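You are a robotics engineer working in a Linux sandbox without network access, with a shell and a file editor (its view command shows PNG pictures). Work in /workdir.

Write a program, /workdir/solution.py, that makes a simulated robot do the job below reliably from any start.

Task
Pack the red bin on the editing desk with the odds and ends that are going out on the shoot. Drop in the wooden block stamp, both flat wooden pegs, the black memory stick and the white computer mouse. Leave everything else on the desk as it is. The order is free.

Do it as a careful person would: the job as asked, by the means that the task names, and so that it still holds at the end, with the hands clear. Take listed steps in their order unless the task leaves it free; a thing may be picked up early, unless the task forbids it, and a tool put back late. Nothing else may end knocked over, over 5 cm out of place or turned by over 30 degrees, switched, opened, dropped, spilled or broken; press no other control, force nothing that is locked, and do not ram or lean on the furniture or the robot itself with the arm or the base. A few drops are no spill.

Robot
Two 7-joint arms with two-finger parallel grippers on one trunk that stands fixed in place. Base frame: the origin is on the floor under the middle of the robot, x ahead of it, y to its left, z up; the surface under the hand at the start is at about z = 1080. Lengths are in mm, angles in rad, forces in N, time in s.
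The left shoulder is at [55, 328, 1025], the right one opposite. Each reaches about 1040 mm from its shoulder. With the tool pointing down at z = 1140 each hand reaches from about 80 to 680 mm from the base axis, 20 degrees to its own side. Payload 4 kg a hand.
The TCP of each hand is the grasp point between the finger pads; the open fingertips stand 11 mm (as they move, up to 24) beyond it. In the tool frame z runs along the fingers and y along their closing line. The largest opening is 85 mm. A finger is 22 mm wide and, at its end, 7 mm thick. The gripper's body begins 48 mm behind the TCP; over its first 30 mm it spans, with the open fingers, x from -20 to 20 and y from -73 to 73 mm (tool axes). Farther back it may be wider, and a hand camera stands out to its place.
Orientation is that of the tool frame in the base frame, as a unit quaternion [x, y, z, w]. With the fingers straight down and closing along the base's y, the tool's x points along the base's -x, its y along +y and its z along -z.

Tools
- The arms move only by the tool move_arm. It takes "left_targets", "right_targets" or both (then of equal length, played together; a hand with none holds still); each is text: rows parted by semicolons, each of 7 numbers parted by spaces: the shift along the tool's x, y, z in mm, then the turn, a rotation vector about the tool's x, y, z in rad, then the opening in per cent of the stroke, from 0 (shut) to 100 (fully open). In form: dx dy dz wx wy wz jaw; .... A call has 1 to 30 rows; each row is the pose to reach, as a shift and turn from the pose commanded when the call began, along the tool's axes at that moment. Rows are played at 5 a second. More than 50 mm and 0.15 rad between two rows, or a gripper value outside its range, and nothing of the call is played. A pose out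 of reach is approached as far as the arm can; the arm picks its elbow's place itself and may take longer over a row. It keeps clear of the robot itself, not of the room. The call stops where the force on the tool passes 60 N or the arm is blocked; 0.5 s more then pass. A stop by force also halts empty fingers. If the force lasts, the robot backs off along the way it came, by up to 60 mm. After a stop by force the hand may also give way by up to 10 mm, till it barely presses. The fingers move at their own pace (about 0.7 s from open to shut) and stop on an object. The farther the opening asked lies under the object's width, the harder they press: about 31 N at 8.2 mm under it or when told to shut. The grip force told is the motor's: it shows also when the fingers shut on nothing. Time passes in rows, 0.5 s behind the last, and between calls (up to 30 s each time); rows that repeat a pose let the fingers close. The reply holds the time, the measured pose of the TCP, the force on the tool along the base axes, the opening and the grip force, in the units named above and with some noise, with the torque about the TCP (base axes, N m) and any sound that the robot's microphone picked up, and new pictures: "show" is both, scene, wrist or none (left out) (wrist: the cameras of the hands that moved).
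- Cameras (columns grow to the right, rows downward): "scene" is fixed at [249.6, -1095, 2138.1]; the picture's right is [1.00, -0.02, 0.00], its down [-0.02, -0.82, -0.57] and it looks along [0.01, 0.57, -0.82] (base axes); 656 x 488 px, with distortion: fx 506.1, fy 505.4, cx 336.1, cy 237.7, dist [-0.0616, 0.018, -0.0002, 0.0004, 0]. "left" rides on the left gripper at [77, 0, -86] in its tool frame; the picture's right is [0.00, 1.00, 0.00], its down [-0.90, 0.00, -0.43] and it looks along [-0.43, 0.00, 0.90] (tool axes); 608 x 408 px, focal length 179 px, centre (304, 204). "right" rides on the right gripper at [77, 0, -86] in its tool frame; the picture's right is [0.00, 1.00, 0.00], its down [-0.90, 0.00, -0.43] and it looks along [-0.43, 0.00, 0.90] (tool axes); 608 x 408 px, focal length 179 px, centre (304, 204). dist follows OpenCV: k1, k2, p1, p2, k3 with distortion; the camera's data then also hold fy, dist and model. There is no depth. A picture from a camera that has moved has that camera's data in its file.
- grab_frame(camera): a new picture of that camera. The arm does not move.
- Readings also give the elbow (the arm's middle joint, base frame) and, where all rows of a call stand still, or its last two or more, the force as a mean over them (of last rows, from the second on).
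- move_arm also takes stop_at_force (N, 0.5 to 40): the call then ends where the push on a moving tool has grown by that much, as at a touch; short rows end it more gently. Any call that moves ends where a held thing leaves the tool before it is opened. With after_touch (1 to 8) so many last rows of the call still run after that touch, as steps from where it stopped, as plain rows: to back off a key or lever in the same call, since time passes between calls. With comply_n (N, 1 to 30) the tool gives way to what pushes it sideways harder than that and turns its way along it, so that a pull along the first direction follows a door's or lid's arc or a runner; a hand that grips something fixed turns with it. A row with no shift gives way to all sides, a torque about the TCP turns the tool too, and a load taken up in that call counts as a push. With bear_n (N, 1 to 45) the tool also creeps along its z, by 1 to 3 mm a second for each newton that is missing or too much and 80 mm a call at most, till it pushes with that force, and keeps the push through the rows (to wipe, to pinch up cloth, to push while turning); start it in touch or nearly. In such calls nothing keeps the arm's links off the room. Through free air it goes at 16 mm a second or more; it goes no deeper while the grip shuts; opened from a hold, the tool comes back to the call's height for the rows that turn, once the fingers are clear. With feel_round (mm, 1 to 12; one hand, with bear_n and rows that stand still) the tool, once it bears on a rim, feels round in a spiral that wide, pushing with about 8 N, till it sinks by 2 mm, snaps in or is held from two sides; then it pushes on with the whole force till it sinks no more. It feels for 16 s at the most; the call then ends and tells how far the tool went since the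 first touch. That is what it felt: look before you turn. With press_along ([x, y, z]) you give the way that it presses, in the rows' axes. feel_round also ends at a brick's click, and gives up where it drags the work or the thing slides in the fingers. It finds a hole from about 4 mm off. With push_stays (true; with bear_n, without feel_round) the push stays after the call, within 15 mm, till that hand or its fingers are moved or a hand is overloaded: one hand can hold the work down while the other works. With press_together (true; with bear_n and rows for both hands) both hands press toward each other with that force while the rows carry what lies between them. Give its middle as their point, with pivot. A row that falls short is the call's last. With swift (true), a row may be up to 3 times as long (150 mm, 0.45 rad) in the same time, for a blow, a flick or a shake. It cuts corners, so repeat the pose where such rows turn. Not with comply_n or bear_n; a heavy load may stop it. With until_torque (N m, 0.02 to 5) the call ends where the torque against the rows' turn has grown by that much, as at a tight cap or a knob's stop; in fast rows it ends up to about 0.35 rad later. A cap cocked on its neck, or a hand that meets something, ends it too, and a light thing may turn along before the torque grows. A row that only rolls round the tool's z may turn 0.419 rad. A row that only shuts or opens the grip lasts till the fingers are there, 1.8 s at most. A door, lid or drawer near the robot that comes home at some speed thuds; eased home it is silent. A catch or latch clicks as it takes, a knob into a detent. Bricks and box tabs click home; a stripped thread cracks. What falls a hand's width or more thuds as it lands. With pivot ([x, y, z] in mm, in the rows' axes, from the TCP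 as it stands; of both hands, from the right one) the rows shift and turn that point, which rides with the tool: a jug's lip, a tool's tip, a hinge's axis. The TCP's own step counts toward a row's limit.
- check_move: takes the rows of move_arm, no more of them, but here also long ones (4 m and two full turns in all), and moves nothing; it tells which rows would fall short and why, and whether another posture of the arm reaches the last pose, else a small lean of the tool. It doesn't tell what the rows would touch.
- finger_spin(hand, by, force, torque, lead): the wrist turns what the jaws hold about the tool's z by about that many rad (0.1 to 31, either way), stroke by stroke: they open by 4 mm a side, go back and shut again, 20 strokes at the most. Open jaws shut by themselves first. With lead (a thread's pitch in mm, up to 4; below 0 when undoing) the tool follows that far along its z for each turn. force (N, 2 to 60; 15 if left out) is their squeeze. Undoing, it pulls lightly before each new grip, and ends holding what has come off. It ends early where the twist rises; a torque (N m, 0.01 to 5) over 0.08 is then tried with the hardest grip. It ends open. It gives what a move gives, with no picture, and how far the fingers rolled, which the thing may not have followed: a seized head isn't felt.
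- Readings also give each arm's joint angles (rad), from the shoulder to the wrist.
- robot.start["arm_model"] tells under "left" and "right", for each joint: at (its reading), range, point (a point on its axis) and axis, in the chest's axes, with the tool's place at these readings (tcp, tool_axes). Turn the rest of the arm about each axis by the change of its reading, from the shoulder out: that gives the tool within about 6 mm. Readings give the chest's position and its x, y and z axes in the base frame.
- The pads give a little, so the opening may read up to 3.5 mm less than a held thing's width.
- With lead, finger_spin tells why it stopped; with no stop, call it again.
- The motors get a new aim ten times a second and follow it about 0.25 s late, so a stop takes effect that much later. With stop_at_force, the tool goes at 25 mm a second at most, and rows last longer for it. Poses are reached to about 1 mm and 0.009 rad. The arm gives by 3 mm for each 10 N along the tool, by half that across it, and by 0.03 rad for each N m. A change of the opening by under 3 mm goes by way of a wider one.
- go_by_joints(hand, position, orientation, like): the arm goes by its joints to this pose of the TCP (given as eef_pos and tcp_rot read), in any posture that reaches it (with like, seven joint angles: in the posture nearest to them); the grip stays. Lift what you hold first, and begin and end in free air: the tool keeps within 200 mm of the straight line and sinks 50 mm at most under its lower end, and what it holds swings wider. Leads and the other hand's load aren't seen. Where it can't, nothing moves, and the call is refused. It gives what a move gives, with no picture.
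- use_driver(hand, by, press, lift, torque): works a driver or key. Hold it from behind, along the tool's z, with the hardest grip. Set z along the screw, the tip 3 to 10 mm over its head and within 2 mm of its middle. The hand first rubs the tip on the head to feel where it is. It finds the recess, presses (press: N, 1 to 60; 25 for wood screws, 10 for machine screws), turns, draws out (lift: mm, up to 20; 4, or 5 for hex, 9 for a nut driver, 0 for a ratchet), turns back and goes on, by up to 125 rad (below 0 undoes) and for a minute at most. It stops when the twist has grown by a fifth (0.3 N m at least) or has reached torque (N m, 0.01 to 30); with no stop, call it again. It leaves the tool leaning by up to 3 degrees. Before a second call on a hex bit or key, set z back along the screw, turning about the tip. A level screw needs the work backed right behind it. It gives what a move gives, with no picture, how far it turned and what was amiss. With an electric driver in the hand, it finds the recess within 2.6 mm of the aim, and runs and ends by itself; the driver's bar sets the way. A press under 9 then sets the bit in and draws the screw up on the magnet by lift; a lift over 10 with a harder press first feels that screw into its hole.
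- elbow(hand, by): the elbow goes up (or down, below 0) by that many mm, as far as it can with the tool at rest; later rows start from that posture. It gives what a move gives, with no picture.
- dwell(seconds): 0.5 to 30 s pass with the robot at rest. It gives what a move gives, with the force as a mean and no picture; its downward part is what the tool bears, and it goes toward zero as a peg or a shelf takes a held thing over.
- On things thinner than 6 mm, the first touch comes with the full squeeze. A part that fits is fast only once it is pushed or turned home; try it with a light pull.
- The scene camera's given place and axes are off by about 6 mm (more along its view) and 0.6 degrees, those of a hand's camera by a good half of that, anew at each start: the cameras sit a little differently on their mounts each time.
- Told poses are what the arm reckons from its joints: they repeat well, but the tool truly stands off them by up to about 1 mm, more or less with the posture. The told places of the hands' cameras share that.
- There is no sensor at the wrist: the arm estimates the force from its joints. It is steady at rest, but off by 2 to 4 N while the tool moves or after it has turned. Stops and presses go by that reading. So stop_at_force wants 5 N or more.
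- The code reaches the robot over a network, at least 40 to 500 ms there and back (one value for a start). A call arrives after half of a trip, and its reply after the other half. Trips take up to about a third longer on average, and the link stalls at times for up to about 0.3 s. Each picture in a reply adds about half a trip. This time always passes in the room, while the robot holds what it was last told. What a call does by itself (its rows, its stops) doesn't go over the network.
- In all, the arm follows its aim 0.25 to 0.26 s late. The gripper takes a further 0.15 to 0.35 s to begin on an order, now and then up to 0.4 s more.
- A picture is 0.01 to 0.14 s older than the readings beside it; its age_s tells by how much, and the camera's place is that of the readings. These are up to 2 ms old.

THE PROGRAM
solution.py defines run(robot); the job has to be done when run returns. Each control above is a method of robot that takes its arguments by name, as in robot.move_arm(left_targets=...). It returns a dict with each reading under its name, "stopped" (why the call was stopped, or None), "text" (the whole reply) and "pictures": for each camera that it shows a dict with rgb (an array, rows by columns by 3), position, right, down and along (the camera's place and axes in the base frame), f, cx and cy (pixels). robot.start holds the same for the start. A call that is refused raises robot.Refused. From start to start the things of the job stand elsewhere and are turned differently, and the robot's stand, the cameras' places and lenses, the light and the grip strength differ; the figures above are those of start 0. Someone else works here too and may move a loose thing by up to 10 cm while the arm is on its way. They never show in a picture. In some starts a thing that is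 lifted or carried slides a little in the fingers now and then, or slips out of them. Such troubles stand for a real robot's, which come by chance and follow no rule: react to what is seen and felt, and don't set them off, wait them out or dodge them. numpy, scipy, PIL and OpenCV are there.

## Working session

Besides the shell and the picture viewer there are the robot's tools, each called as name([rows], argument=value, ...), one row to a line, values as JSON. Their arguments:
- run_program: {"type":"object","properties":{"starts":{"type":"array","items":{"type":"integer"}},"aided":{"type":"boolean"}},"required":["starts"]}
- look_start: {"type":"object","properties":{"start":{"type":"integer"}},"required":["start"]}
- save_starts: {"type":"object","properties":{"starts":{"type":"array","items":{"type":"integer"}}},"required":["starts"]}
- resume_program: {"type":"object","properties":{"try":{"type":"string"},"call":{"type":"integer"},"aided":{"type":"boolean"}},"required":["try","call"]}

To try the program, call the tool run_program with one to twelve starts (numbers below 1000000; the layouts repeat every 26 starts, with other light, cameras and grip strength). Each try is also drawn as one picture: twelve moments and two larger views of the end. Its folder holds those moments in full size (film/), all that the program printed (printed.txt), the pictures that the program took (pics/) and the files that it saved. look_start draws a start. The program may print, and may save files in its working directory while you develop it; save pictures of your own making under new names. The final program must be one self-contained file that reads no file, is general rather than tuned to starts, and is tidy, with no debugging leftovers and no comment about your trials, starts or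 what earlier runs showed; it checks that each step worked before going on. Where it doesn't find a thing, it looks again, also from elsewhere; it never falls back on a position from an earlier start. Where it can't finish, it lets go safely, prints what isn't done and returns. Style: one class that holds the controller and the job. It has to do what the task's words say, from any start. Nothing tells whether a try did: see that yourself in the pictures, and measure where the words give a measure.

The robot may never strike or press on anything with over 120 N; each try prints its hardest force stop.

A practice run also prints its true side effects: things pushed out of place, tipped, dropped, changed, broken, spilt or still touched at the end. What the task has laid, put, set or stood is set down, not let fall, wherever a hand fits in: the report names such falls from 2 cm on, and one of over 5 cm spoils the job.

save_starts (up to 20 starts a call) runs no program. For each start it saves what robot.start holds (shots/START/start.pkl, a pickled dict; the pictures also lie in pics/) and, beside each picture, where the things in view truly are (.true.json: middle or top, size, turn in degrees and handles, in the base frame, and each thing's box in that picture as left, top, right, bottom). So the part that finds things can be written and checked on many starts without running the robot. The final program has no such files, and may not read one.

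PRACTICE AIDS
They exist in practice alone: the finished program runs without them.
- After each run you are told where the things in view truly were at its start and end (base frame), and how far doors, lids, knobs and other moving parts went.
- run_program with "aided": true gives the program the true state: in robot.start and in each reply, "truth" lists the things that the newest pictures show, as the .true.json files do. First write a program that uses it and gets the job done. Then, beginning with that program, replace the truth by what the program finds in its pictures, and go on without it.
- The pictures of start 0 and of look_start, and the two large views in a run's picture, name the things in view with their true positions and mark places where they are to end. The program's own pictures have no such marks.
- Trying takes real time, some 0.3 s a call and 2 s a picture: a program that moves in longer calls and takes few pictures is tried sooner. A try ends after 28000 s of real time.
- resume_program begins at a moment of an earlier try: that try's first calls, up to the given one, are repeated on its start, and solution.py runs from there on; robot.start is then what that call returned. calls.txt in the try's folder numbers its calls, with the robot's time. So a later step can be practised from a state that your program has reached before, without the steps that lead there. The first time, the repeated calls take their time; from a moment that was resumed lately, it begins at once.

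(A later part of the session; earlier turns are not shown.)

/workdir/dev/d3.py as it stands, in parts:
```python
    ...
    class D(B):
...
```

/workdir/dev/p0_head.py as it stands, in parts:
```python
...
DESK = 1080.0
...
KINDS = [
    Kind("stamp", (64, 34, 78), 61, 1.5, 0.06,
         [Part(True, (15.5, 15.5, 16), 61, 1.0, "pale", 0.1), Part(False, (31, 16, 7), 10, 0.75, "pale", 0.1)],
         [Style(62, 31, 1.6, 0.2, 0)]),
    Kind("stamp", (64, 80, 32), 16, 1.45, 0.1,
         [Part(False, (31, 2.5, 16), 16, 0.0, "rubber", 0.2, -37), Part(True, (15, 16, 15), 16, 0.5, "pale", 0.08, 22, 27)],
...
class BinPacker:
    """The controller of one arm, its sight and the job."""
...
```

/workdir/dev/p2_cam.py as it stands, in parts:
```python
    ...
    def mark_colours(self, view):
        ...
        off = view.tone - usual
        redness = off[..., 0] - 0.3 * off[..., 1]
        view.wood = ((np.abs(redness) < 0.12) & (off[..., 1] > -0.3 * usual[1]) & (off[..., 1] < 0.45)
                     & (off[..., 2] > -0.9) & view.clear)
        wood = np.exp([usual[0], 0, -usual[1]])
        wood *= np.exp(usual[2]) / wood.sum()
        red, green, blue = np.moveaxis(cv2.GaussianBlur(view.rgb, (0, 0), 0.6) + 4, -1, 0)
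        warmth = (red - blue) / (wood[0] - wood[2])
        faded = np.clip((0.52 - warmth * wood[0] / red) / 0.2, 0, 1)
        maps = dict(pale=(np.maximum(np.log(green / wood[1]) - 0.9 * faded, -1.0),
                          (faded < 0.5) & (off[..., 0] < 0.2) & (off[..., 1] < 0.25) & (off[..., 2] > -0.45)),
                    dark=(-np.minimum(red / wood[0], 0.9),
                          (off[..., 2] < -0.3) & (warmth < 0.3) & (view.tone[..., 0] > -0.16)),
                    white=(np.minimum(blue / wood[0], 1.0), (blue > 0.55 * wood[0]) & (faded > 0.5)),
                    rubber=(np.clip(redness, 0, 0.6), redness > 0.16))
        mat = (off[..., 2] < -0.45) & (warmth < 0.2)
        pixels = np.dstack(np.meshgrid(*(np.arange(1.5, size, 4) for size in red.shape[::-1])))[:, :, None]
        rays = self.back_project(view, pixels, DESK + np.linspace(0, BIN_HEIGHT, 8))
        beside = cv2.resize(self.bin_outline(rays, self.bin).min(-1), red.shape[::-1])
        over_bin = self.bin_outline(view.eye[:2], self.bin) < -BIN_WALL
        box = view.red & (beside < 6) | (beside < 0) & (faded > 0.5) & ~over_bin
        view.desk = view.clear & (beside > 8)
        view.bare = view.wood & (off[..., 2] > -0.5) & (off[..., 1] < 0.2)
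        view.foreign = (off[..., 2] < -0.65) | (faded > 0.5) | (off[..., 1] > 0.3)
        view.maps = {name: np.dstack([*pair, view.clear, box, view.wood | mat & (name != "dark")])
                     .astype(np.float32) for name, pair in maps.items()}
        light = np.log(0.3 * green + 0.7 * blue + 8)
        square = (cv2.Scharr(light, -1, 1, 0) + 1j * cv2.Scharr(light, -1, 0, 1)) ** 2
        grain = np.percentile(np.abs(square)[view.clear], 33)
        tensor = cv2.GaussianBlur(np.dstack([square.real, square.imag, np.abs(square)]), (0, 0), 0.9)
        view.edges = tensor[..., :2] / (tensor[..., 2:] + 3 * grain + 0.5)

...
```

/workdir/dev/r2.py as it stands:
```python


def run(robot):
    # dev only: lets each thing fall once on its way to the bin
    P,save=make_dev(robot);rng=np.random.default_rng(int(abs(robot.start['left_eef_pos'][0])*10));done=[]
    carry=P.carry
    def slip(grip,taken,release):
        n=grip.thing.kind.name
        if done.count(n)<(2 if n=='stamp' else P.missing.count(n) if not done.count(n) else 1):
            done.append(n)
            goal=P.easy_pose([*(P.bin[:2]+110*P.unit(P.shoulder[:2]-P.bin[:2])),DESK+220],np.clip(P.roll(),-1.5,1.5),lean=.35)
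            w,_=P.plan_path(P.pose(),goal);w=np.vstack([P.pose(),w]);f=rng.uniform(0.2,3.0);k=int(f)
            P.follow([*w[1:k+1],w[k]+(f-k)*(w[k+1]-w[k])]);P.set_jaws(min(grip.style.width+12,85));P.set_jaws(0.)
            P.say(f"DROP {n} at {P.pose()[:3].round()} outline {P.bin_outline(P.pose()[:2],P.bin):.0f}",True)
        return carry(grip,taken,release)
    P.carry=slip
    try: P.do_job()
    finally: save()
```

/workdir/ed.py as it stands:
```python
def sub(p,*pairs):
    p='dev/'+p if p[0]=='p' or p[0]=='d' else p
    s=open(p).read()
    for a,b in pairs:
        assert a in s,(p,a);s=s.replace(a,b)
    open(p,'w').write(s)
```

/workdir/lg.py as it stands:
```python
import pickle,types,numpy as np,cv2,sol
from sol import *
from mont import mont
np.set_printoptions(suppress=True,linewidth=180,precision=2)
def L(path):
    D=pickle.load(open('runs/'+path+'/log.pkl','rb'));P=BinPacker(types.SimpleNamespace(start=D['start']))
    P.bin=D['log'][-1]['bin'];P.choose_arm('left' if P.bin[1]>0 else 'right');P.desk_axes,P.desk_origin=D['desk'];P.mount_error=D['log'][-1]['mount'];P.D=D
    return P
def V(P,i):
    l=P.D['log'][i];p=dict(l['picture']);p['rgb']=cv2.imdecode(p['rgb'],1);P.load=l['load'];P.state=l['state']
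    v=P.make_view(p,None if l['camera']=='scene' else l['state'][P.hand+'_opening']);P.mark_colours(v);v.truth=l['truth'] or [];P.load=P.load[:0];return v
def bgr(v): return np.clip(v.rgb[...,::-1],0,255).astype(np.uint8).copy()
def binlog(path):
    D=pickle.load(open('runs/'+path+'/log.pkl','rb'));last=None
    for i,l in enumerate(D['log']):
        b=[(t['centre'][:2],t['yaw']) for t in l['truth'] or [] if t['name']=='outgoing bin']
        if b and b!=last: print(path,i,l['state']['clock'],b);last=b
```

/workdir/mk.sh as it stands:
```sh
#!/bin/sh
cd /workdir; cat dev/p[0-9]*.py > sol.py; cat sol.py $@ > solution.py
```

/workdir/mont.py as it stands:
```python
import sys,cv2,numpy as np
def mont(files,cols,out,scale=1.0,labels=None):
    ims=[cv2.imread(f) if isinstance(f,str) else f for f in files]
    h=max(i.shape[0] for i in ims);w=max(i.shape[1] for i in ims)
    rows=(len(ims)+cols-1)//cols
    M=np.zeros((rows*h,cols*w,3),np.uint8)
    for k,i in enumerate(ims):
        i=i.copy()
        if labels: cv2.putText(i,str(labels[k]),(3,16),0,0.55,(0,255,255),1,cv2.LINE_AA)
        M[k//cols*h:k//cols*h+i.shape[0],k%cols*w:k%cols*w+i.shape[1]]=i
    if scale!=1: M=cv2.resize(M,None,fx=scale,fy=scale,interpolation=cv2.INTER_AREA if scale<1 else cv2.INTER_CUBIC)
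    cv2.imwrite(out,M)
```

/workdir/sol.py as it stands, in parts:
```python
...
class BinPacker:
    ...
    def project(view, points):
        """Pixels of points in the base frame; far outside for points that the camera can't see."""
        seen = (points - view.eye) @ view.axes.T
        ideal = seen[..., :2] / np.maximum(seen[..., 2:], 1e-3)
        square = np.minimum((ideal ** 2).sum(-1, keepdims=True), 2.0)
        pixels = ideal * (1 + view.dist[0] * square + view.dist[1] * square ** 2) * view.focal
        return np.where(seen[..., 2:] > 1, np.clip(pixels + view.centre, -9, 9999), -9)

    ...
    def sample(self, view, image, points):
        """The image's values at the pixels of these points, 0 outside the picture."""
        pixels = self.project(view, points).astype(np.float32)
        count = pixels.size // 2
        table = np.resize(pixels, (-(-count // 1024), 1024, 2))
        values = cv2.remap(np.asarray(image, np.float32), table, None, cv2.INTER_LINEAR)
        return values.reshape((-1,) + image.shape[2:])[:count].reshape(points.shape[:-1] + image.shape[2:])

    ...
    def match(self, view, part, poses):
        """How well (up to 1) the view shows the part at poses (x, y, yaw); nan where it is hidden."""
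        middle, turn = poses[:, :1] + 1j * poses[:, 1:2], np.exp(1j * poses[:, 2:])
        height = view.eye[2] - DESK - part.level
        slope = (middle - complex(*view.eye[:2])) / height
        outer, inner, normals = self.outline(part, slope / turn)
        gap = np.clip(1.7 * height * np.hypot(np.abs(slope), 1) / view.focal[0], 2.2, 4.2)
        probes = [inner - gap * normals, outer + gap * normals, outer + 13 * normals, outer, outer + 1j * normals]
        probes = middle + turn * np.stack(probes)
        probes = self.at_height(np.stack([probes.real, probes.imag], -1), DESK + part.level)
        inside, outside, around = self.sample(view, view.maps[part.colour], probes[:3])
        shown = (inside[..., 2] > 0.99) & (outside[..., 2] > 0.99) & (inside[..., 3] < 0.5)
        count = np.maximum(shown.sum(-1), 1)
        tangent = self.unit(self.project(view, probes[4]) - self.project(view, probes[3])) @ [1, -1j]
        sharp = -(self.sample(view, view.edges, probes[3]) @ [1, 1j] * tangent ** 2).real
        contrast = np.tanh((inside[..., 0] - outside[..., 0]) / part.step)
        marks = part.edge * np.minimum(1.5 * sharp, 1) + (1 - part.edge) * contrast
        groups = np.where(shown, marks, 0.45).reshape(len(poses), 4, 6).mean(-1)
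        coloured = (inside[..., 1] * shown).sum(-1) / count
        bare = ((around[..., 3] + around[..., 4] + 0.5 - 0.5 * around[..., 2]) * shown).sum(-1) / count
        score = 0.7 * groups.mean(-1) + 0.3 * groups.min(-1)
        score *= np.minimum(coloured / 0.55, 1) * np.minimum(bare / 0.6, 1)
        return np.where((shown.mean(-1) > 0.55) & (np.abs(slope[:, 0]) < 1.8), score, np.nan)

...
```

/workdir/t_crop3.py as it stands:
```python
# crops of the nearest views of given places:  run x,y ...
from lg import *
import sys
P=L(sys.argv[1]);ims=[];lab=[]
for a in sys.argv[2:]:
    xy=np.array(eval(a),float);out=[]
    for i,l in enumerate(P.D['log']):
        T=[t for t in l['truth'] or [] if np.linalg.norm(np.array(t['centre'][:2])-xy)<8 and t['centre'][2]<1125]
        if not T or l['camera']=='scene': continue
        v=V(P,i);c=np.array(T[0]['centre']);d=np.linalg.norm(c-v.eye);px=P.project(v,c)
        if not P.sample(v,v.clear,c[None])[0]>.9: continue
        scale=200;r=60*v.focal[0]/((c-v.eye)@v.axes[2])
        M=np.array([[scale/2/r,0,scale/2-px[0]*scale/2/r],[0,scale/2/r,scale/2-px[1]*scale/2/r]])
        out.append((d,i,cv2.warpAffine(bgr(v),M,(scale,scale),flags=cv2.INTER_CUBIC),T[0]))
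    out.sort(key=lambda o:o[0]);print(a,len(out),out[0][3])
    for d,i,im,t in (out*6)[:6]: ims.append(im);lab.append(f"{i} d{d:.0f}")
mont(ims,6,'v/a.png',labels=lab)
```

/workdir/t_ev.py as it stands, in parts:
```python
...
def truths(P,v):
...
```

```bash
cd /workdir; grep -n "stick" runs/018_start32/trace.txt | cut -c1-250 | head -50
```

```text
29:47 seen mouse5@[ 109. -743.]/65 0.97 peg2@[ 653. -315.]/15 0.94 peg2@[ 236. -695.]/125 0.86 stamp0@[ 607. -176.]/64 0.81 stick3@[ 629. -446.]/96 0.79 | 
38:72 seen peg2@[ 235. -693.]/125 0.95 mouse5@[ 108. -743.]/65 0.86 | peg2@[ 653. -315.]/15 0.94 stamp0@[ 607. -176.]/64 0.81 stick3@[ 629. -446.]/96 0.79
50:109 seen mouse5@[ 110. -744.]/65 0.94 | peg2@[ 653. -315.]/15 0.94 stamp0@[ 607. -176.]/64 0.81 stick3@[ 629. -446.]/96 0.79
62:144 seen mouse5@[ 174. -651.]/79 1.10 | peg2@[ 653. -315.]/15 0.94 stamp0@[ 607. -176.]/64 0.81 stick3@[ 629. -446.]/96 0.79
66:151 seen mouse5@[ 174. -650.]/79 1.09 | peg2@[ 653. -315.]/15 0.94 stamp0@[ 607. -176.]/64 0.81 stick3@[ 629. -446.]/96 0.79
84:208 seen peg2@[ 652. -314.]/16 0.91 stamp0@[ 606. -178.]/61 0.86 stick3@[ 627. -442.]/99 0.54 | stick3@[ 629. -446.]/96 0.79
96:238 seen stamp1@[ 659. -218.]/48 1.37 peg2@[ 652. -315.]/15 0.96 stick3@[ 629. -447.]/94 0.76 | 
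100:250 seen peg2@[ 652. -315.]/15 0.95 stick3@[ 629. -446.]/98 0.63 | stamp1@[ 659. -218.]/48 0.52
115:295 examine stick3@[ 629. -446.]/98 0.63
119:302 seen stick3@[ 630. -448.]/94 0.76 | stamp1@[ 659. -218.]/48 0.52
120:302 grip stick3@[ 630. -448.]/94 0.76 o46 [ 0.68  0.03  0.55  0.01 -5.11  0.5 ] gap 16 cost 2.1
123:316 seen stick3@[ 626. -447.]/87 0.65 | stamp1@[ 659. -218.]/48 0.52
124:316 aim stick3@[ 630. -448.]/94 0.76 False gap -8
125:316 grip stick3@[ 626. -447.]/87 0.65 o46 [ 0.89  0.12  0.56  0.01 -5.08  0.49] gap 15 cost 2.4
128:330 seen stick3@[ 628. -448.]/82 0.57 | stamp1@[ 659. -218.]/48 0.52
131:340 seen stick3@[ 630. -449.]/92 0.73 | stamp1@[ 659. -218.]/48 0.52
134:346 seen stick3@[ 631. -448.]/95 0.78 | stamp1@[ 659. -218.]/48 0.52
137:351 seen stamp1@[ 661. -220.]/48 1.25 stick3@[ 629. -445.]/98 0.75 | 
138:351 aim stick3@[ 626. -447.]/87 0.65 False gap 12
142:363 seen stamp1@[ 660. -220.]/47 1.28 stick3@[ 627. -446.]/99 0.66 | 
153:394 seen stamp1@[ 518. -261.]/53 1.33 | stick3@[ 627. -446.]/99 0.66
157:404 seen stamp1@[ 517. -261.]/46 1.53 | stick3@[ 627. -446.]/99 0.66
171:448 grip stick3@[ 627. -446.]/99 0.66 o46 [ 0.4  -0.09 -0.57 -0.    5.92  0.91] gap 16 cost 1.5
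174:461 seen stick3@[ 627. -442.]/98 0.59 | 
177:471 seen stick3@[ 630. -448.]/96 0.78 | 
178:471 aim stick3@[ 627. -446.]/99 0.66 False gap 11
179:471 grip stick3@[ 630. -448.]/96 0.78 o46 [ 1.   -0.1   0.86  0.01 -0.02  0.48] gap 15 cost -0.8
182:484 seen  | stick3@[ 630. -448.]/96 0.52
185:495 seen stick3@[ 630. -448.]/91 0.74 | 
186:495 aim stick3@[ 630. -448.]/96 0.78 False gap 14
187:495 grip stick3@[ 630. -448.]/91 0.74 o46 [ 1.   -0.02  0.64  0.05 -6.    0.54] gap 18 cost -4.1
190:506 seen  | stick3@[ 630. -448.]/91 0.52
193:516 seen stick3@[ 630. -448.]/93 0.67 | 
194:516 aim stick3@[ 630. -448.]/91 0.74 False gap 14
```

```bash
cd /workdir && export OMP_NUM_THREADS=1 && python t_crop3.py 018_start32 628,-440
```

```text
628,-440 33 {'name': 'memory stick', 'centre': [628.0, -440.0, 1084.0], 'size': [55.0, 18.0, 9.0], 'yaw': 95.0, 'tilt': 0, 'foot_top_z': [1080.0, 1089.0]}
```

View /workdir/v/a.png

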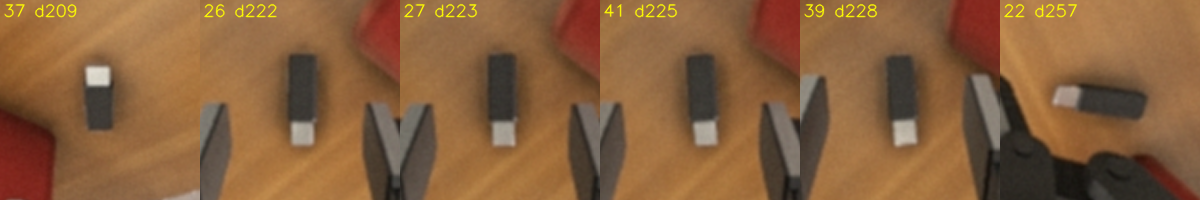

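```bash
cd /workdir && export OMP_NUM_THREADS=1 && cat > t_x.py <<'E'
# match components for a thing:  run kind x,y,yaw pics...
from t_ev import *
import inspect,textwrap
src=textwrap.dedent(inspect.getsource(BinPacker.match)).replace("    return np.where((shown","    self.dbg=(groups,coloured,bare,np.where(shown,sharp,np.nan).reshape(-1,4,6).mean(-1),np.where(shown,contrast,np.nan).reshape(-1,4,6).mean(-1))\n    return np.where((shown")
exec(src);BinPacker.match=match
P=L(sys.argv[1]);k_=[int(a) for a in sys.argv[2].split('.')]+[0];pt=KINDS[k_[0]].parts[k_[1]];x,y,yaw=eval(sys.argv[3]);ims=[]
for i in map(int,sys.argv[4:]):
    v=V(P,i);g=np.mgrid[-4:4.1:1,-4:4.1:1,-6:6.1:2].reshape(3,-1).T*[1,1,np.pi/180]+[x,y,np.radians(yaw)]
    s=np.nan_to_num(P.match(v,pt,g));k=s.argmax()
    print(i,round(v.eye[2]-DESK),f"{s[k]:.2f}",*[np.round(d[k],2) for d in P.dbg],P.wood_tone,np.exp(P.wood_tone[2]).round())
    c=np.array([x,y,DESK+pt.level]);px=P.project(v,c);r=70*v.focal[0]/((c-v.eye)@v.axes[2]);S=200
    M=np.array([[S/2/r,0,S/2-px[0]*S/2/r],[0,S/2/r,S/2-px[1]*S/2/r]]);m=v.maps[pt.colour]
    for im in (bgr(v),np.dstack([128+120*m[...,0]]*3).clip(0,255).astype(np.uint8),(255*m[...,[1,4,3]]).astype(np.uint8)): ims.append(cv2.warpAffine(im,M,(S,S)))
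mont(ims,6,'v/a.png')
E
python t_x.py 018_start32 3 630,-448,95 37 26 27 41 39 22 2>&1 | cut -c1-220
```

```text
37 146 0.74 [0.93 0.74 0.72 0.74] 0.67 0.58 [0.73 0.53 0.74 0.56] [0.91 0.74 0.38 0.6 ] [0.36 0.66 5.76] 316.0
26 225 0.58 [0.94 0.54 0.85 0.72] 0.85 0.5 [0.95 0.35 0.71 0.57] [0.88 0.57 0.78 0.58] [0.38 0.62 5.64] 281.0
27 227 0.55 [0.96 0.65 0.94 0.89] 0.82 0.41 [0.95 0.4  0.74 0.71] [0.9  0.72 0.87 0.75] [0.38 0.63 5.58] 265.0
41 228 0.38 [0.68 0.52 0.57 0.79] 0.64 0.38 [0.68 0.26 0.49 0.61] [0.51 0.69 0.38 0.76] [0.39 0.64 5.58] 264.0
39 225 0.44 [0.42 0.44 0.65 0.86] 0.59 0.49 [0.33 0.16 0.56 0.74] [0.32 0.68 0.43 0.74] [0.39 0.63 5.52] 249.0
22 213 0.65 [0.63 0.48 0.92 0.85] 1.0 0.61 [0.25  nan 0.86 0.77] [0.95  nan 0.83 0.75] [0.34 0.56 5.9 ] 365.0
```

View /workdir/v/a.png

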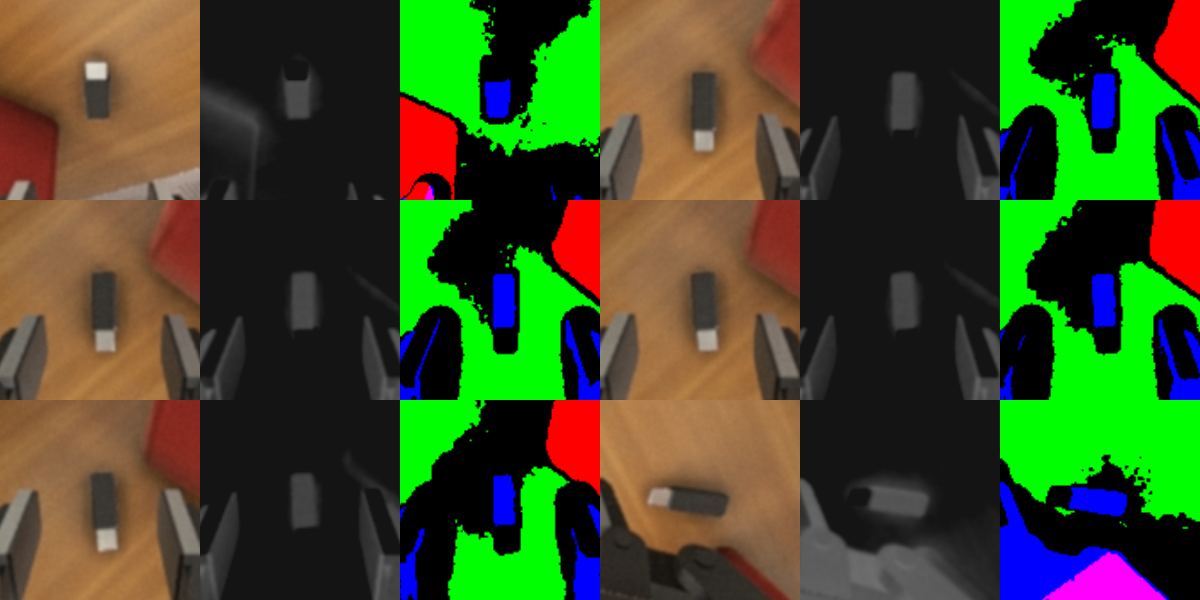

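```bash
cd /workdir && export OMP_NUM_THREADS=1 && for d in runs/01[4-8]*; do grep -h -A2 "left the tool" $d/trace.txt | cut -c1-170 | sed "s|^|$d |" | head -3; done; head -c 600 runs/018_start33/calls.txt; echo; grep -n "left the tool" runs/01[4-8]*/calls.txt | cut -c1-300; grep -n "stamp\|touch" runs/018_start30/trace.txt | cut -c1-200 | tail -24
```

```text
runs/014_start8 242 STOP stopped in row 9 (left hand): the held thing left the tool;  at [ 735.  182. 1105.]
runs/014_start8 251 travel [ 429.61  487.3  1300.      0.14   -0.32    0.4 ] gap 31 True miss [0.19 0.   1.3  0.   0.   0.  ] elbow off 7 [-0.48, 0.042, -0.08, 1.045, 0.003, 1.702, -0.00
runs/014_start8 pic 21
runs/016_start22 139 STOP stopped in row 7 (right hand): the held thing left the tool; at [ 113. -745. 1188.]
runs/016_start22 142 travel [ 326.89 -466.8  1300.     -0.16   -0.31   -1.03] gap 26 False miss [147.09 186.3   51.     0.05   0.27   0.69] elbow off 18 [-0.583, -0.061, 0.553, 1.278, 0.0
runs/016_start22 pic 15
runs/016_start26 96 STOP stopped in row 8 (right hand): the held thing left the tool; at [ 113. -740. 1104.]
runs/016_start26 104 travel [ 351.85 -491.65 1300.     -0.17   -0.31   -0.51] gap 28 True miss [0.35 1.25 0.8  0.   0.   0.  ] elbow off 26 [-0.122, -0.138, 0.291, 1.208, 0.072, 1.712, -0
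runs/016_start26 pic 12
runs/018_start33 173 STOP stopped in row 9 (right hand): the held thing left the tool; at [ 577. -238. 1105.]
runs/018_start33 181 DROP stick at [ 557. -258. 1192.] outline 131
runs/018_start33 185 travel [ 349.38 -491.49 1300.     -0.17   -0.31   -0.51] gap 28 True miss [0.68 0.61 1.2  0.   0.   0.  ] elbow off 2 [-0.658, -0.122, -0.105, 1.204, -0.031, 1.71, 0.
1 3.0 s go_by_joints
2 5.0 s go_by_joints
3 7.0 s go_by_joints
4 8.8 s go_by_joints
5 10.7 s go_by_joints
6 11.0 s grab_frame
7 11.7 s grab_frame
8 16.8 s move_arm
9 17.0 s grab_frame
10 20.2 s move_arm
11 22.7 s go_by_joints
12 22.9 s grab_frame
13 25.5 s move_arm
14 25.6 s grab_frame
15 28.8 s move_arm
16 29.0 s grab_frame
17 32.4 s move_arm
18 35.6 s go_by_joints
19 35.8 s grab_frame
20 40.3 s move_arm
21 40.5 s grab_frame
22 44.9 s move_arm
23 45.0 s grab_frame
24 49.2 s move_arm
25 49.4 s grab_frame
26 62.9 s move_arm
27 63.0 s grab_frame
28 68.9 s move_arm
29 73.7 s move_arm
30 73.9 s gr
186:445 touch -9.2 opening 85.1
193:470 touch -1.1 opening 59.6
198:480 grip stamp1@[456. 717.]/31 0.65 o58 [ 0.73  0.29 -0.16  0.11  0.    0.94] gap -4 cost 46.4
201:492 seen  | stamp1@[456. 717.]/31 0.65 stamp0@[265. 610.]/106 0.52
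202:492 aim stamp1@[456. 717.]/31 0.65 True gap -4
203:498 touch 11.6 opening 58.5
204:500 close stamp1@[456. 717.]/31 0.65 False 58.5
205:502 grip stamp1@[456. 717.]/31 0.65 o58 [ 0.81  0.26 -0.16  0.11  0.    0.61] gap -4 cost 46.7
208:515 seen  | stamp1@[456. 717.]/31 0.65 stamp0@[265. 610.]/106 0.52
209:515 aim stamp1@[456. 717.]/31 0.65 True gap -4
210:522 touch 4.2 opening 58.5
211:523 close stamp1@[456. 717.]/31 0.65 False 58.5
212:526 grip stamp1@[456. 717.]/31 0.65 o58 [ 0.76  0.24 -0.17  0.12  0.    0.78] gap -4 cost 46.8
215:537 seen  | stamp1@[456. 717.]/31 0.65 stamp0@[265. 610.]/106 0.52
216:537 aim stamp1@[456. 717.]/31 0.65 True gap -4
217:544 touch 4.5 opening 58.5
218:546 close stamp1@[456. 717.]/31 0.65 False 58.5
219:549 grip stamp1@[456. 717.]/31 0.65 o58 [ 0.87  0.13 -0.19  0.12  0.    0.46] gap -5 cost 47.9
222:561 seen  | stamp1@[456. 717.]/31 0.65 stamp0@[265. 610.]/106 0.52
223:561 aim stamp1@[456. 717.]/31 0.65 True gap -5
224:568 touch 5.4 opening 58.5
225:570 close stamp1@[456. 717.]/31 0.65 False 58.5
226:573 examine stamp0@[265. 610.]/106 0.52
230:590 seen  | stamp1@[456. 717.]/31 0.65
```

```bash
cd /workdir && export OMP_NUM_THREADS=1 && python t_crop3.py 018_start29 268,702 | cut -c1-300; cp v/a.png v/b.png; python t_crop3.py 018_start33 704,-439 | cut -c1-300; python - <<'E'
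from lg import *
P=L('018_start30');ims=[]
n=len(P.D['log'])
for i in (n-6,n-4,n-2):
    v=V(P,i);im=bgr(v);px=P.project(v,np.array([456,717,DESK+16.]));cv2.circle(im,tuple(int(a) for a in px),34,(0,255,0),1);ims.append(cv2.resize(im,(400,268)))
cv2.imwrite('v/a.png',np.vstack([cv2.imread('v/b.png'),cv2.imread('v/a.png'),np.hstack(ims)]))
E
```

```text
268,702 26 {'name': 'archive stamp', 'centre': [268.0, 702.0, 1102.0], 'size': [62.0, 32.0, 78.0], 'yaw': -86.0, 'tilt': 108, 'foot_top_z': [1061.0, 1144.0], 'handles': [[267.0, 723.0, 1095.0]]}
704,-439 2 {'name': 'archive stamp', 'centre': [704.0, -439.0, 1102.0], 'size': [62.0, 32.0, 78.0], 'yaw': -59.0, 'tilt': 108, 'foot_top_z': [1060.0, 1144.0], 'handles': [[714.0, -456.0, 1095.0]]}
```

View /workdir/v/a.png

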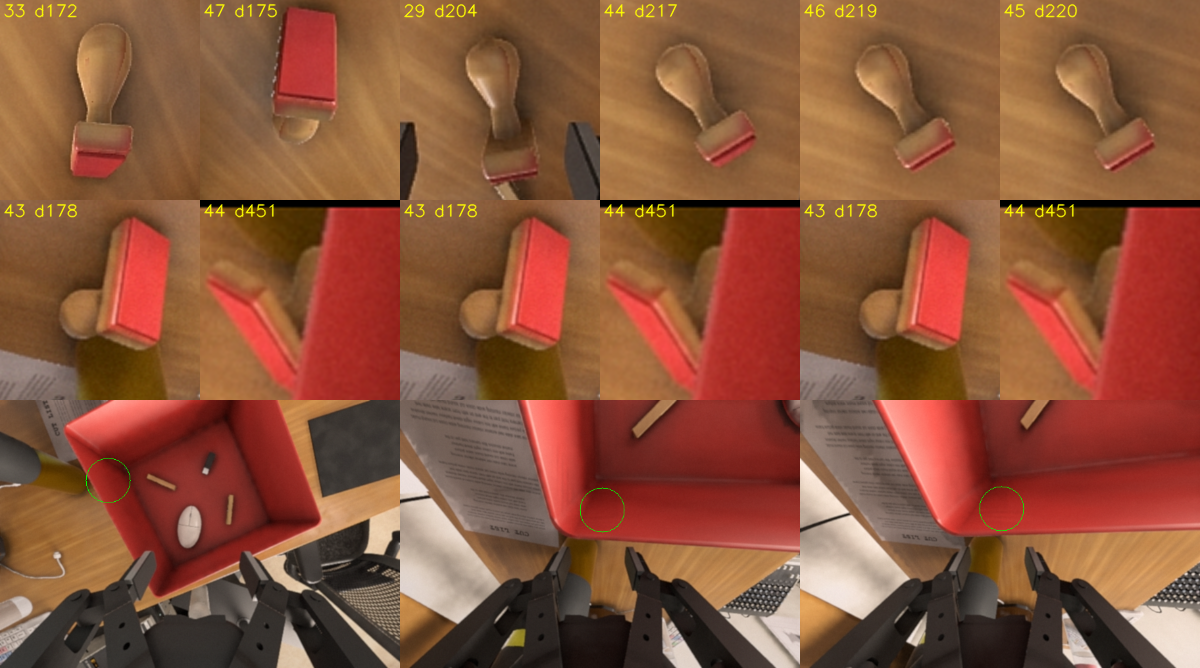

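```bash
cd /workdir; awk '$1>=425 && $1<=560' runs/018_start31/trace.txt | grep -v "travel\|^pic\|elbow" | cut -c1-200; echo; awk '$1>=213 && $1<=530' runs/018_start29/trace.txt | grep -v "travel\|^pic\|elbow\|touch\|setting\|bin \[" | cut -c1-190; cat t_moves.py | head -20; python t_moves.py 018_start31 2>&1 | tail -12 | cut -c1-250
```

```text
426 bin [ 417.25 -528.42    0.78] by 0.9
426 covered 5760 of 9848
426 grip peg2@[ 726. -165.]/143 0.94 o40 [ 1.    0.11  0.51  0.02 -0.23  1.  ] gap 24 cost 1.0
442 seen peg2@[ 725. -168.]/144 0.97 | peg2@[ 339. -707.]/143 0.96 peg2@[ 449. -304.]/31 0.61 peg2@[ 460. -283.]/30 0.52 peg2@[ 583. -379.]/33 0.52
442 aim peg2@[ 726. -165.]/143 0.94 True gap 24
451 touch -3.0 opening 40.2
454 close peg2@[ 725. -168.]/144 0.97 False 0.0
458 grip peg2@[ 725. -168.]/144 0.97 o40 [ 0.   -0.05 -0.67  0.    1.59  0.37] gap 23 cost 0.6
478 seen peg2@[ 764. -128.]/160 0.71 | peg2@[ 725. -168.]/144 0.97 peg2@[ 339. -707.]/143 0.96 peg2@[ 449. -304.]/31 0.61 peg2@[ 460. -283.]/30 0.52 peg2@[ 583. -379.]/33 0.52
478 aim peg2@[ 725. -168.]/144 0.97 True gap 13
486 touch -2.9 opening 40.2
489 close peg2@[ 725. -168.]/144 0.97 False 0.0
493 grip peg2@[ 725. -168.]/144 0.97 o40 [ 0.84  0.3   0.46  0.03 11.12  0.67] gap 21 cost -1.3
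514 seen peg2@[ 770. -127.]/160 0.70 | peg2@[ 339. -707.]/143 0.96 peg2@[ 449. -304.]/31 0.61 peg2@[ 725. -168.]/144 0.52 peg2@[ 460. -283.]/30 0.52 peg2@[ 583. -379.]/33 0.52
514 aim peg2@[ 725. -168.]/144 0.97 False gap 24
514 grip peg2@[ 339. -707.]/143 0.96 o85 [ 0.35 -0.05 -0.34  0.04  0.    0.27] gap 9 cost 11.5
530 seen peg2@[ 337. -708.]/144 1.05 | peg2@[ 770. -127.]/160 0.70 peg2@[ 449. -304.]/31 0.61 peg2@[ 460. -283.]/30 0.52 peg2@[ 583. -379.]/33 0.52
530 aim peg2@[ 339. -707.]/143 0.96 True gap 11
537 touch -5.4 opening 85.0
540 close peg2@[ 337. -708.]/144 1.05 True 74.1
548 bin [ 417.56 -528.69    0.78] by 0.6
548 setting peg2@[ 379. -635.]/144 0.00 gap [20.31]

213 DROP stamp at [ 236.  621. 1233.] outline 105
219 covered 0 of 0
223 seen stick3@[207. 566.]/166 1.08 peg2@[109. 786.]/150 0.92 stamp0@[264. 711.]/94 0.76 stick3@[  2. 670.]/137 0.54 | mouse5@[553. 281.]/4 1.10 peg2@[547. 139.]/86 0.76 stamp1@[284. 621.]/
223 grip stick3@[207. 566.]/166 1.08 o46 [ 0.07 -0.02 -0.   -0.   -0.17  0.56] gap 25 cost 0.3
232 bin strayed
242 aim stick3@[207. 566.]/166 1.08 False gap 25
242 grip peg2@[109. 786.]/150 0.92 o40 [ 0.4  -0.12  0.03 -0.02  0.59  0.63] gap 16 cost 0.8
257 seen peg2@[110. 784.]/148 0.95 mouse5@[-50. 823.]/4 0.53 | mouse5@[553. 281.]/4 1.10 stick3@[207. 566.]/166 1.08 stamp0@[264. 711.]/94 0.76 peg2@[547. 139.]/86 0.76 stick3@[  2. 670.]/13
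257 aim peg2@[109. 786.]/150 0.92 True gap 17
268 close peg2@[110. 784.]/148 0.95 True 10.0
276 DROP peg at [ 268.  588. 1267.] outline 60
283 covered 0 of 0
289 seen peg2@[270. 590.]/109 1.11 stick3@[207. 566.]/170 1.09 | mouse5@[553. 281.]/4 1.10 peg2@[547. 139.]/86 0.76 stick3@[  2. 670.]/137 0.54 mouse5@[-50. 823.]/4 0.53 stamp0@[264. 711.]/9
292 seen stamp1@[263. 704.]/171 0.82 stick3@[209. 571.]/10 0.71 peg2@[116. 577.]/141 0.61 | peg2@[270. 590.]/109 1.11 mouse5@[553. 281.]/4 1.10 stick3@[207. 566.]/170 1.09 peg2@[547. 139.]/8
292 grip stamp1@[263. 704.]/171 0.82 o58 [ 0.21 -0.    0.    0.    0.    0.49] gap 27 cost 0.0
301 seen peg2@[269. 588.]/109 0.91 stamp1@[271. 688.]/16 0.74 | mouse5@[553. 281.]/4 1.10 stick3@[207. 566.]/170 1.09 peg2@[547. 139.]/86 0.76 peg2@[116. 577.]/141 0.61 stick3@[  2. 670.]/13
301 aim stamp1@[263. 704.]/171 0.82 False gap -3
301 grip peg2@[547. 139.]/86 0.76 o40 [ 0.59  0.04  0.09  0.01 -0.56  0.64] gap 25 cost 0.2
320 seen peg2@[549. 141.]/88 0.95 | mouse5@[553. 281.]/4 1.10 stick3@[207. 566.]/170 1.09 peg2@[269. 588.]/109 0.91 stamp1@[271. 688.]/16 0.74 peg2@[116. 577.]/141 0.61 stick3@[  2. 670.]/13
320 aim peg2@[547. 139.]/86 0.76 True gap 25
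331 close peg2@[549. 141.]/88 0.95 True 10.0
362 covered 960 of 988
362 grip peg2@[269. 588.]/109 0.91 o40 [ 0.33 -0.19 -0.08  0.    8.53  0.2 ] gap 13 cost 2.7
372 seen peg2@[269. 589.]/107 1.09 stick3@[210. 570.]/148 0.74 peg2@[261. 713.]/109 0.60 | mouse5@[553. 281.]/4 1.10 peg2@[116. 577.]/141 0.61 stick3@[  2. 670.]/137 0.54 mouse5@[-50. 823.]/
372 aim peg2@[269. 588.]/109 0.91 True gap 14
383 close peg2@[269. 589.]/107 1.09 True 10.0
414 covered 1020 of 2008
414 grip mouse5@[553. 281.]/4 1.10 o85 [ 0.27 -0.2  -0.01  0.06  0.57  0.79] gap 10 cost 3.1
425 seen mouse5@[553. 282.]/2 1.09 | stick3@[210. 570.]/148 0.74 stick3@[  2. 670.]/137 0.54 mouse5@[-50. 823.]/4 0.53
425 aim mouse5@[553. 281.]/4 1.10 True gap 7
437 close mouse5@[553. 282.]/2 1.09 True 60.7
476 covered 5624 of 7672
476 grip stick3@[210. 570.]/148 0.74 o62 [ 1.    0.16  0.38  0.   -0.76  0.64] gap 29 cost -0.4
484 seen stick3@[208. 564.]/172 1.04 stamp1@[240. 683.]/33 0.60 stamp1@[245. 524.]/70 0.56 | stick3@[  2. 670.]/137 0.54
484 aim stick3@[210. 570.]/148 0.74 False gap 29
484 grip stick3@[208. 564.]/172 1.04 o62 [ 0.    0.17  0.15 -0.   -2.98  0.08] gap 23 cost -0.3
488 seen stick3@[208. 564.]/168 1.07 | stamp1@[245. 524.]/70 0.56 stick3@[  2. 670.]/137 0.54 stamp1@[240. 683.]/33 0.52
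488 aim stick3@[208. 564.]/172 1.04 True gap 21
500 close stick3@[208. 564.]/168 1.07 True 18.1
# true moves of the job's things on the desk, per run
import pickle,sys,glob,numpy as np
for g in sys.argv[1:]:
  for f in sorted(glob.glob(f'runs/{g}*/log.pkl')):
    D=pickle.load(open(f,'rb'));S={}
    for i,l in enumerate(D['log']):
        for t in l['truth'] or []:
            if t['name'] in('wooden peg','memory stick','computer mouse','archive stamp','outgoing bin') and not len(l['load']):
                c=np.array(t['centre']);k=S.setdefault(t['name'],[])
                if t['name']!='outgoing bin' and l['bin'] is not None and np.linalg.norm(c[:2]-l['bin'][:2])<150: continue
                if not any(np.linalg.norm(c-o[0])<3 for o in k): k.append((c,i,l['state']['clock']))
    print(f[5:-8],' | '.join(n.split()[1]+' '+' '.join(f"{c[:2].astype(int).tolist()}@{i}" for c,i,_ in k) for n,k in S.items() if len(k)>{'wooden peg':2,'memory stick':3}.get(n,1)))
018_start31 stamp [603, -391]@0 [582, -222]@18 [520, -266]@27 | bin [417, -530]@0 [419, -528]@47 | peg [725, -167]@0 [283, -725]@2 [277, -683]@13 [340, -708]@25 [767, -128]@40 | stick [552, -333]@0 [452, -874]@4 [411, -940]@4 [541, -342]@18 [546, -33
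```

```bash
cd /workdir && export OMP_NUM_THREADS=1 && time python t_ev.py 3 014 015 016 017 018 2>&1 | cut -c1-700; python - <<'E'
from lg import *
P=L('018_start32')
for i in (37,26,41,39,22):
    v=V(P,i);u=P.wood_tone;w=np.exp([u[0],0,-u[1]]);w*=np.exp(u[2])/w.sum()
    a=np.linspace(0,2*np.pi,8,endpoint=False);pts=np.column_stack([630+32*np.cos(a),-448+40*np.sin(a),0*a+DESK])
    c=P.sample(v,cv2.GaussianBlur(v.rgb,(0,0),1)+4,np.vstack([pts,[630,-448,DESK+9]]));r,g,b=c.T
    print(i,'wood',w.round(),'hue',((w[0]-w[1])/(w[0]-w[2])).round(2));print('  red',r/w[0],'\n  sat',(r-b)/r/((w[0]-w[2])/w[0]),'\n  hue',(r-g)/(r-b))
E
```

```text
3 166 pct 5/20/50 [0.58 0.78 0.9 ] close [0.   0.   0.38 0.59 0.63 0.65] err90 [8.87 2.76 4.51] close max [ 9.51  8.42 22.18]
  worst [('1829', 11, 0.7, 203, 0.0), ('1830', 15, 0.73, 301, 0.0), ('1830', 23, 0.83, 301, 0.0), ('1832', 39, 0.25, 225, 0.0), ('1832', 41, 0.12, 228, 0.38)]
  false 1 [(0.52, '1622', 25, 'on3')]
  false 10 [(0.57, '1410', 5, [-251, -5]), (0.57, '1412', 5, [-253, -4]), (0.56, '1626', 4, [302, 127]), (0.55, '1622', 4, [289, 125]), (0.55, '1622', 11, [-147, -9]), (0.54, '1830', 2, [329, 108]), (0.53, '1517', 0, [181, 460]), (0.53, '1833', 13, [156, 454]), (0.52, '1765', 24, [623, 217]), (0.51, '1517', 5, [-221, -9])]
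37 wood [154. 107.  55.] hue 0.47
  red [1.05 1.13 1.02 1.08 0.91 0.84 0.99 0.98 0.45] 
  sat [0.88 0.85 0.81 0.93 0.94 0.88 0.9  0.86 0.23] 
  hue [0.52 0.5  0.53 0.51 0.54 0.53 0.52 0.53 0.48]
26 wood [137.  94.  51.] hue 0.5
  red [1.21 1.25 1.18 1.26 1.09 1.07 1.21 1.14 0.46] 
  sat [0.86 0.9  0.98 0.97 0.93 0.88 0.84 0.79 0.2 ] 
  hue [0.51 0.51 0.51 0.51 0.54 0.52 0.52 0.53 0.37]
41 wood [130.  88.  46.] hue 0.5
  red [1.23 1.29 1.18 1.26 1.11 1.08 1.22 1.15 0.5 ] 
  sat [0.83 0.87 0.95 0.94 0.91 0.85 0.79 0.77 0.21] 
  hue [0.5  0.51 0.51 0.51 0.54 0.53 0.53 0.53 0.38]
39 wood [122.  83.  44.] hue 0.51
  red [1.29 1.35 1.29 1.35 1.14 1.1  1.25 1.19 0.51] 
  sat [0.8  0.85 0.92 0.94 0.91 0.83 0.8  0.76 0.21] 
  hue [0.51 0.5  0.51 0.5  0.54 0.54 0.52 0.53 0.41]
22 wood [172. 123.  70.] hue 0.48
  red [0.96 1.02 0.9  0.99 0.86 0.79 0.94 0.9  0.37] 
  sat [0.87 0.91 1.   1.07 1.05 0.88 0.87 0.87 0.21] 
  hue [0.52 0.51 0.53 0.51 0.54 0.55 0.54 0.54 0.48]
real	0m33.218s
user	1m3.069s
sys	0m0.841s
```

```bash
cd /workdir && export OMP_NUM_THREADS=1 && python t_ev.py 0,2,5 014 015 016 017 018 > v/base025.txt 2>&1; cut -c1-520 v/base025.txt; python - <<'E'
from ed import sub
sub('p2_cam.py',("""        faded = np.clip((0.52 - warmth * wood[0] / red) / 0.2, 0, 1)
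""","""        vivid = warmth * wood[0] / red
        faded = np.clip((0.52 - vivid) / 0.2, 0, 1)
        hue = (red - green) / np.maximum(red - blue, 1) - (wood[0] - wood[1]) / (wood[0] - wood[2])
        lit = view.wood | (vivid > 0.6) & (vivid < 1) & (np.abs(hue) < 0.09) & (off[..., 2] > -0.3) & view.clear
        near = cv2.blur(np.dstack([red * lit, lit]), (41, 41))
        shade = red * (near[..., 1] + 0.05) / (near[..., 0] + 0.05 * wood[0])
"""),
("""                    dark=(-np.minimum(red / wood[0], 0.9),
                          (off[..., 2] < -0.3) & (warmth < 0.3) & (view.tone[..., 0] > -0.16)),
""","""                    dark=(-np.minimum(shade, 0.9), (shade < 0.6) & (warmth < 0.3) & (view.tone[..., 0] > -0.16)),
"""),
("view.wood | mat & (name != \"dark\")","lit | mat & (name != \"dark\")"))
E
./mk.sh dev/d3.py dev/r2.py; echo AFTER; python t_ev.py 0,2,3,5 014 015 016 017 018 2>&1 | cut -c1-520
```

```text
0 116 pct 5/20/50 [0.   0.45 0.8 ] close [0.   0.68 0.68 0.71 0.71 0.77] err90 [ 3.06  3.95 22.37] close max [ 2.72  4.49 12.02]
  worst [('148', 10, 0.88, 329, 0.0), ('148', 13, 0.87, 329, 0.0), ('148', 16, 0.87, 329, 0.0), ('1516', 9, 0.85, 335, 0.0), ('1518', 0, 0.79, 360, 0.0)]
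  false 14 [(0.79, '1829', 13, 'on1'), (0.76, '1832', 21, 'on1'), (0.72, '1833', 41, 'on1'), (0.66, '1829', 22, 'on1'), (0.62, '1833', 31, 'on1')]
  false 6 [(0.59, '1515', 9, [-189, -9]), (0.57, '148', 4, [196, 83]), (0.54, '148', 27, [313, 37]), (0.54, '1765', 14, [-229, 32]), (0.51, '1776', 3, [256, 6]), (0.51, '1833', 8, [-508, -7])]
2 222 pct 5/20/50 [0.02 0.78 0.93] close [0.49 0.57 0.63 0.64 0.68 0.7 ] err90 [2.79 2.4  3.59] close max [ 4.73  4.6  11.09]
  worst [('148', 0, 0.79, 369, 0.0), ('1519', 3, 0.66, 343, 0.0), ('1623', 3, 0.63, 337, 0.0), ('1665', 0, 0.86, 365, 0.0), ('1713', 0, 0.85, 382, 0.0)]
  false 141 [(0.82, '1829', 17, 'on1'), (0.77, '1517', 5, 'on0'), (0.77, '1829', 19, 'on1'), (0.77, '1833', 42, 'on1'), (0.75, '1517', 10, 'on0')]
  false 63 [(0.65, '1833', 38, [-462, 454]), (0.62, '1623', 10, [135, -3]), (0.62, '1623', 22, [133, -5]), (0.61, '1831', 28, [-179, 9]), (0.6, '1832', 33, [-366, 5]), (0.58, '1519', 6, [-165, 7]), (0.57, '1830', 18, [-219, 8]), (0.56, '1414', 6, [-177, 8]), (0.56, '1518', 6, [-169, 9]), (0.56, '1520', 6, [-44, 446]), (0.56, '1520', 6, [-192, 5]), (0.56, '1832', 29, [-484, 448]), (0.56, '1833', 0, [-180, 12]), (0.55, '1516', 10, [-170, 2])]
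5 116 pct 5/20/50 [0.7  0.91 0.95] close [0.57 0.63 0.67 0.73 0.79 0.87] err90 [3.09 2.46 8.11] close max [ 4.31  4.51 18.16]
  worst [('1833', 11, 0.61, 204, 0.57), ('1830', 44, 0.39, 195, 0.63), ('1833', 13, 0.71, 309, 0.66), ('1520', 18, 0.57, 187, 0.67), ('1515', 2, 0.4, 333, 0.69)]
  false 4 [(0.61, '1622', 4, 'on5'), (0.6, '1412', 4, 'on5'), (0.51, '1832', 14, 'on5'), (0.5, '1414', 4, 'on5')]
  false 11 [(0.58, '1830', 16, [-617, 143]), (0.56, '1833', 19, [-626, 141]), (0.55, '1831', 30, [-643, 135]), (0.54, '1410', 14, [-592, 20]), (0.53, '1829', 25, [-585, 63]), (0.52, '1827', 9, [-615, 136]), (0.51, '1414', 17, [-646, 131]), (0.51, '1626', 20, [-634, 144]), (0.51, '1665', 6, [-281, 428]), (0.51, '1827', 14, [-556, 52]), (0.5, '1831', 29, [-646, 145])]
AFTER
0 116 pct 5/20/50 [0.   0.45 0.81] close [0.   0.68 0.7  0.71 0.71 0.77] err90 [ 3.06  3.91 22.37] close max [ 2.72  4.22 12.02]
  worst [('148', 10, 0.88, 329, 0.0), ('148', 13, 0.87, 329, 0.0), ('148', 16, 0.87, 329, 0.0), ('1516', 9, 0.85, 335, 0.0), ('1518', 0, 0.79, 360, 0.0)]
  false 16 [(0.79, '1829', 13, 'on1'), (0.76, '1832', 21, 'on1'), (0.72, '1833', 41, 'on1'), (0.66, '1829', 22, 'on1'), (0.62, '1833', 31, 'on1')]
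  false 9 [(0.59, '1515', 9, [-189, -9]), (0.57, '148', 4, [196, 83]), (0.56, '148', 5, [279, 100]), (0.54, '148', 27, [313, 37]), (0.54, '1765', 14, [-229, 32]), (0.51, '1520', 8, [-434, 198]), (0.51, '1765', 5, [259, 102]), (0.51, '1776', 3, [256, 6]), (0.51, '1833', 8, [-507, -7])]
2 222 pct 5/20/50 [0.52 0.78 0.93] close [0.49 0.57 0.63 0.64 0.68 0.7 ] err90 [2.82 2.39 3.6 ] close max [ 4.73  4.6  11.09]
  worst [('1665', 0, 0.86, 365, 0.0), ('1713', 0, 0.85, 382, 0.0), ('1713', 7, 0.74, 345, 0.0), ('1765', 0, 0.83, 372, 0.0), ('1827', 0, 0.66, 379, 0.0)]
  false 139 [(0.82, '1829', 17, 'on1'), (0.77, '1517', 5, 'on0'), (0.77, '1829', 19, 'on1'), (0.77, '1833', 42, 'on1'), (0.75, '1517', 10, 'on0')]
  false 68 [(0.65, '1833', 38, [-462, 454]), (0.62, '1623', 10, [135, -3]), (0.62, '1623', 22, [133, -5]), (0.61, '1831', 28, [-179, 9]), (0.6, '1832', 33, [-366, 5]), (0.58, '1519', 6, [-165, 7]), (0.57, '1830', 18, [-219, 8]), (0.56, '1414', 6, [-177, 8]), (0.56, '1518', 6, [-169, 9]), (0.56, '1520', 6, [-192, 5]), (0.56, '1832', 29, [-484, 448]), (0.56, '1833', 0, [-180, 12]), (0.55, '1516', 10, [-170, 2]), (0.55, '1516', 13, [-170, 2])]
3 166 pct 5/20/50 [0.67 0.81 0.91] close [0.64 0.65 0.67 0.7  0.7  0.72] err90 [8.84 2.89 4.48] close max [ 9.27  8.08 21.3 ]
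  worst [('1830', 23, 0.83, 301, 0.47), ('1622', 8, 0.55, 340, 0.52), ('1830', 15, 0.73, 301, 0.57), ('1625', 8, 0.66, 340, 0.59), ('1412', 8, 0.28, 344, 0.63)]
  false 1 [(0.52, '1622', 25, 'on3')]
  false 9 [(0.58, '1410', 5, [-251, -5]), (0.58, '1412', 5, [-253, -4]), (0.56, '1626', 4, [302, 127]), (0.55, '1622', 4, [290, 125]), (0.55, '1622', 11, [-147, -9]), (0.55, '1830', 2, [328, 109]), (0.54, '1517', 0, [180, 460]), (0.53, '1765', 24, [622, 212]), (0.5, '1515', 5, [-258, -9])]
5 116 pct 5/20/50 [0.71 0.91 0.95] close [0.57 0.63 0.67 0.73 0.79 0.87] err90 [3.09 2.45 8.11] close max [ 4.31  4.51 18.16]
  worst [('1833', 11, 0.61, 204, 0.57), ('1830', 44, 0.39, 195, 0.63), ('1833', 13, 0.71, 309, 0.66), ('1520', 18, 0.57, 187, 0.67), ('1515', 2, 0.4, 333, 0.69)]
  false 4 [(0.61, '1622', 4, 'on5'), (0.6, '1412', 4, 'on5'), (0.51, '1832', 14, 'on5'), (0.5, '1414', 4, 'on5')]
  false 10 [(0.58, '1830', 16, [-617, 143]), (0.56, '1833', 19, [-626, 141]), (0.55, '1831', 30, [-643, 135]), (0.53, '1665', 6, [-281, 434]), (0.53, '1829', 25, [-585, 63]), (0.52, '1827', 9, [-615, 136]), (0.51, '1414', 17, [-646, 131]), (0.51, '1626', 20, [-634, 144]), (0.51, '1827', 14, [-556, 52]), (0.5, '1831', 29, [-646, 145])]
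```

```bash
cd /workdir && export OMP_NUM_THREADS=1; cat > t_worst.py <<'E'
from t_ev import *
if __name__=='__main__':
    ks=[int(k) for k in sys.argv[1].split(',')];paths=sorted(os.path.basename(os.path.dirname(p)) for g in sys.argv[2:] for p in glob.glob(f'runs/{g}*/log.pkl'))
    R=mp.Pool(2).map(one,[(p,ks) for p in paths],1);rows=[r for a,b in R for r in a];ims=[];lab=[]
    for n in ks:
        for x in sorted([x for x in rows if x[0]==n and x[4]<260],key=lambda x:x[5])[:6]:
            P=L(x[1]);v=V(P,x[2]);T=[t for t in truths(P,v) if t[0]==n and abs(np.linalg.norm(v.eye[:2]-t[1][:2])/(v.eye[2]-DESK-KINDS[n].level)-x[3])<.006];c=T[0][1]
            px=P.project(v,c);r=80*v.focal[0]/((c-v.eye)@v.axes[2]);S=200
            ims.append(cv2.warpAffine(bgr(v),np.array([[S/2/r,0,S/2-px[0]*S/2/r],[0,S/2/r,S/2-px[1]*S/2/r]]),(S,S),flags=cv2.INTER_CUBIC));lab.append(f"{x[1][1:3]}_{x[1][9:]} {x[2]} {x[5]:.2f} y{x[8]:.0f}")
    mont(ims,6,'v/a.png',labels=lab)
E
python t_worst.py 0,2,3,5 014 015 016 017 018
```

```text
(no output)
```

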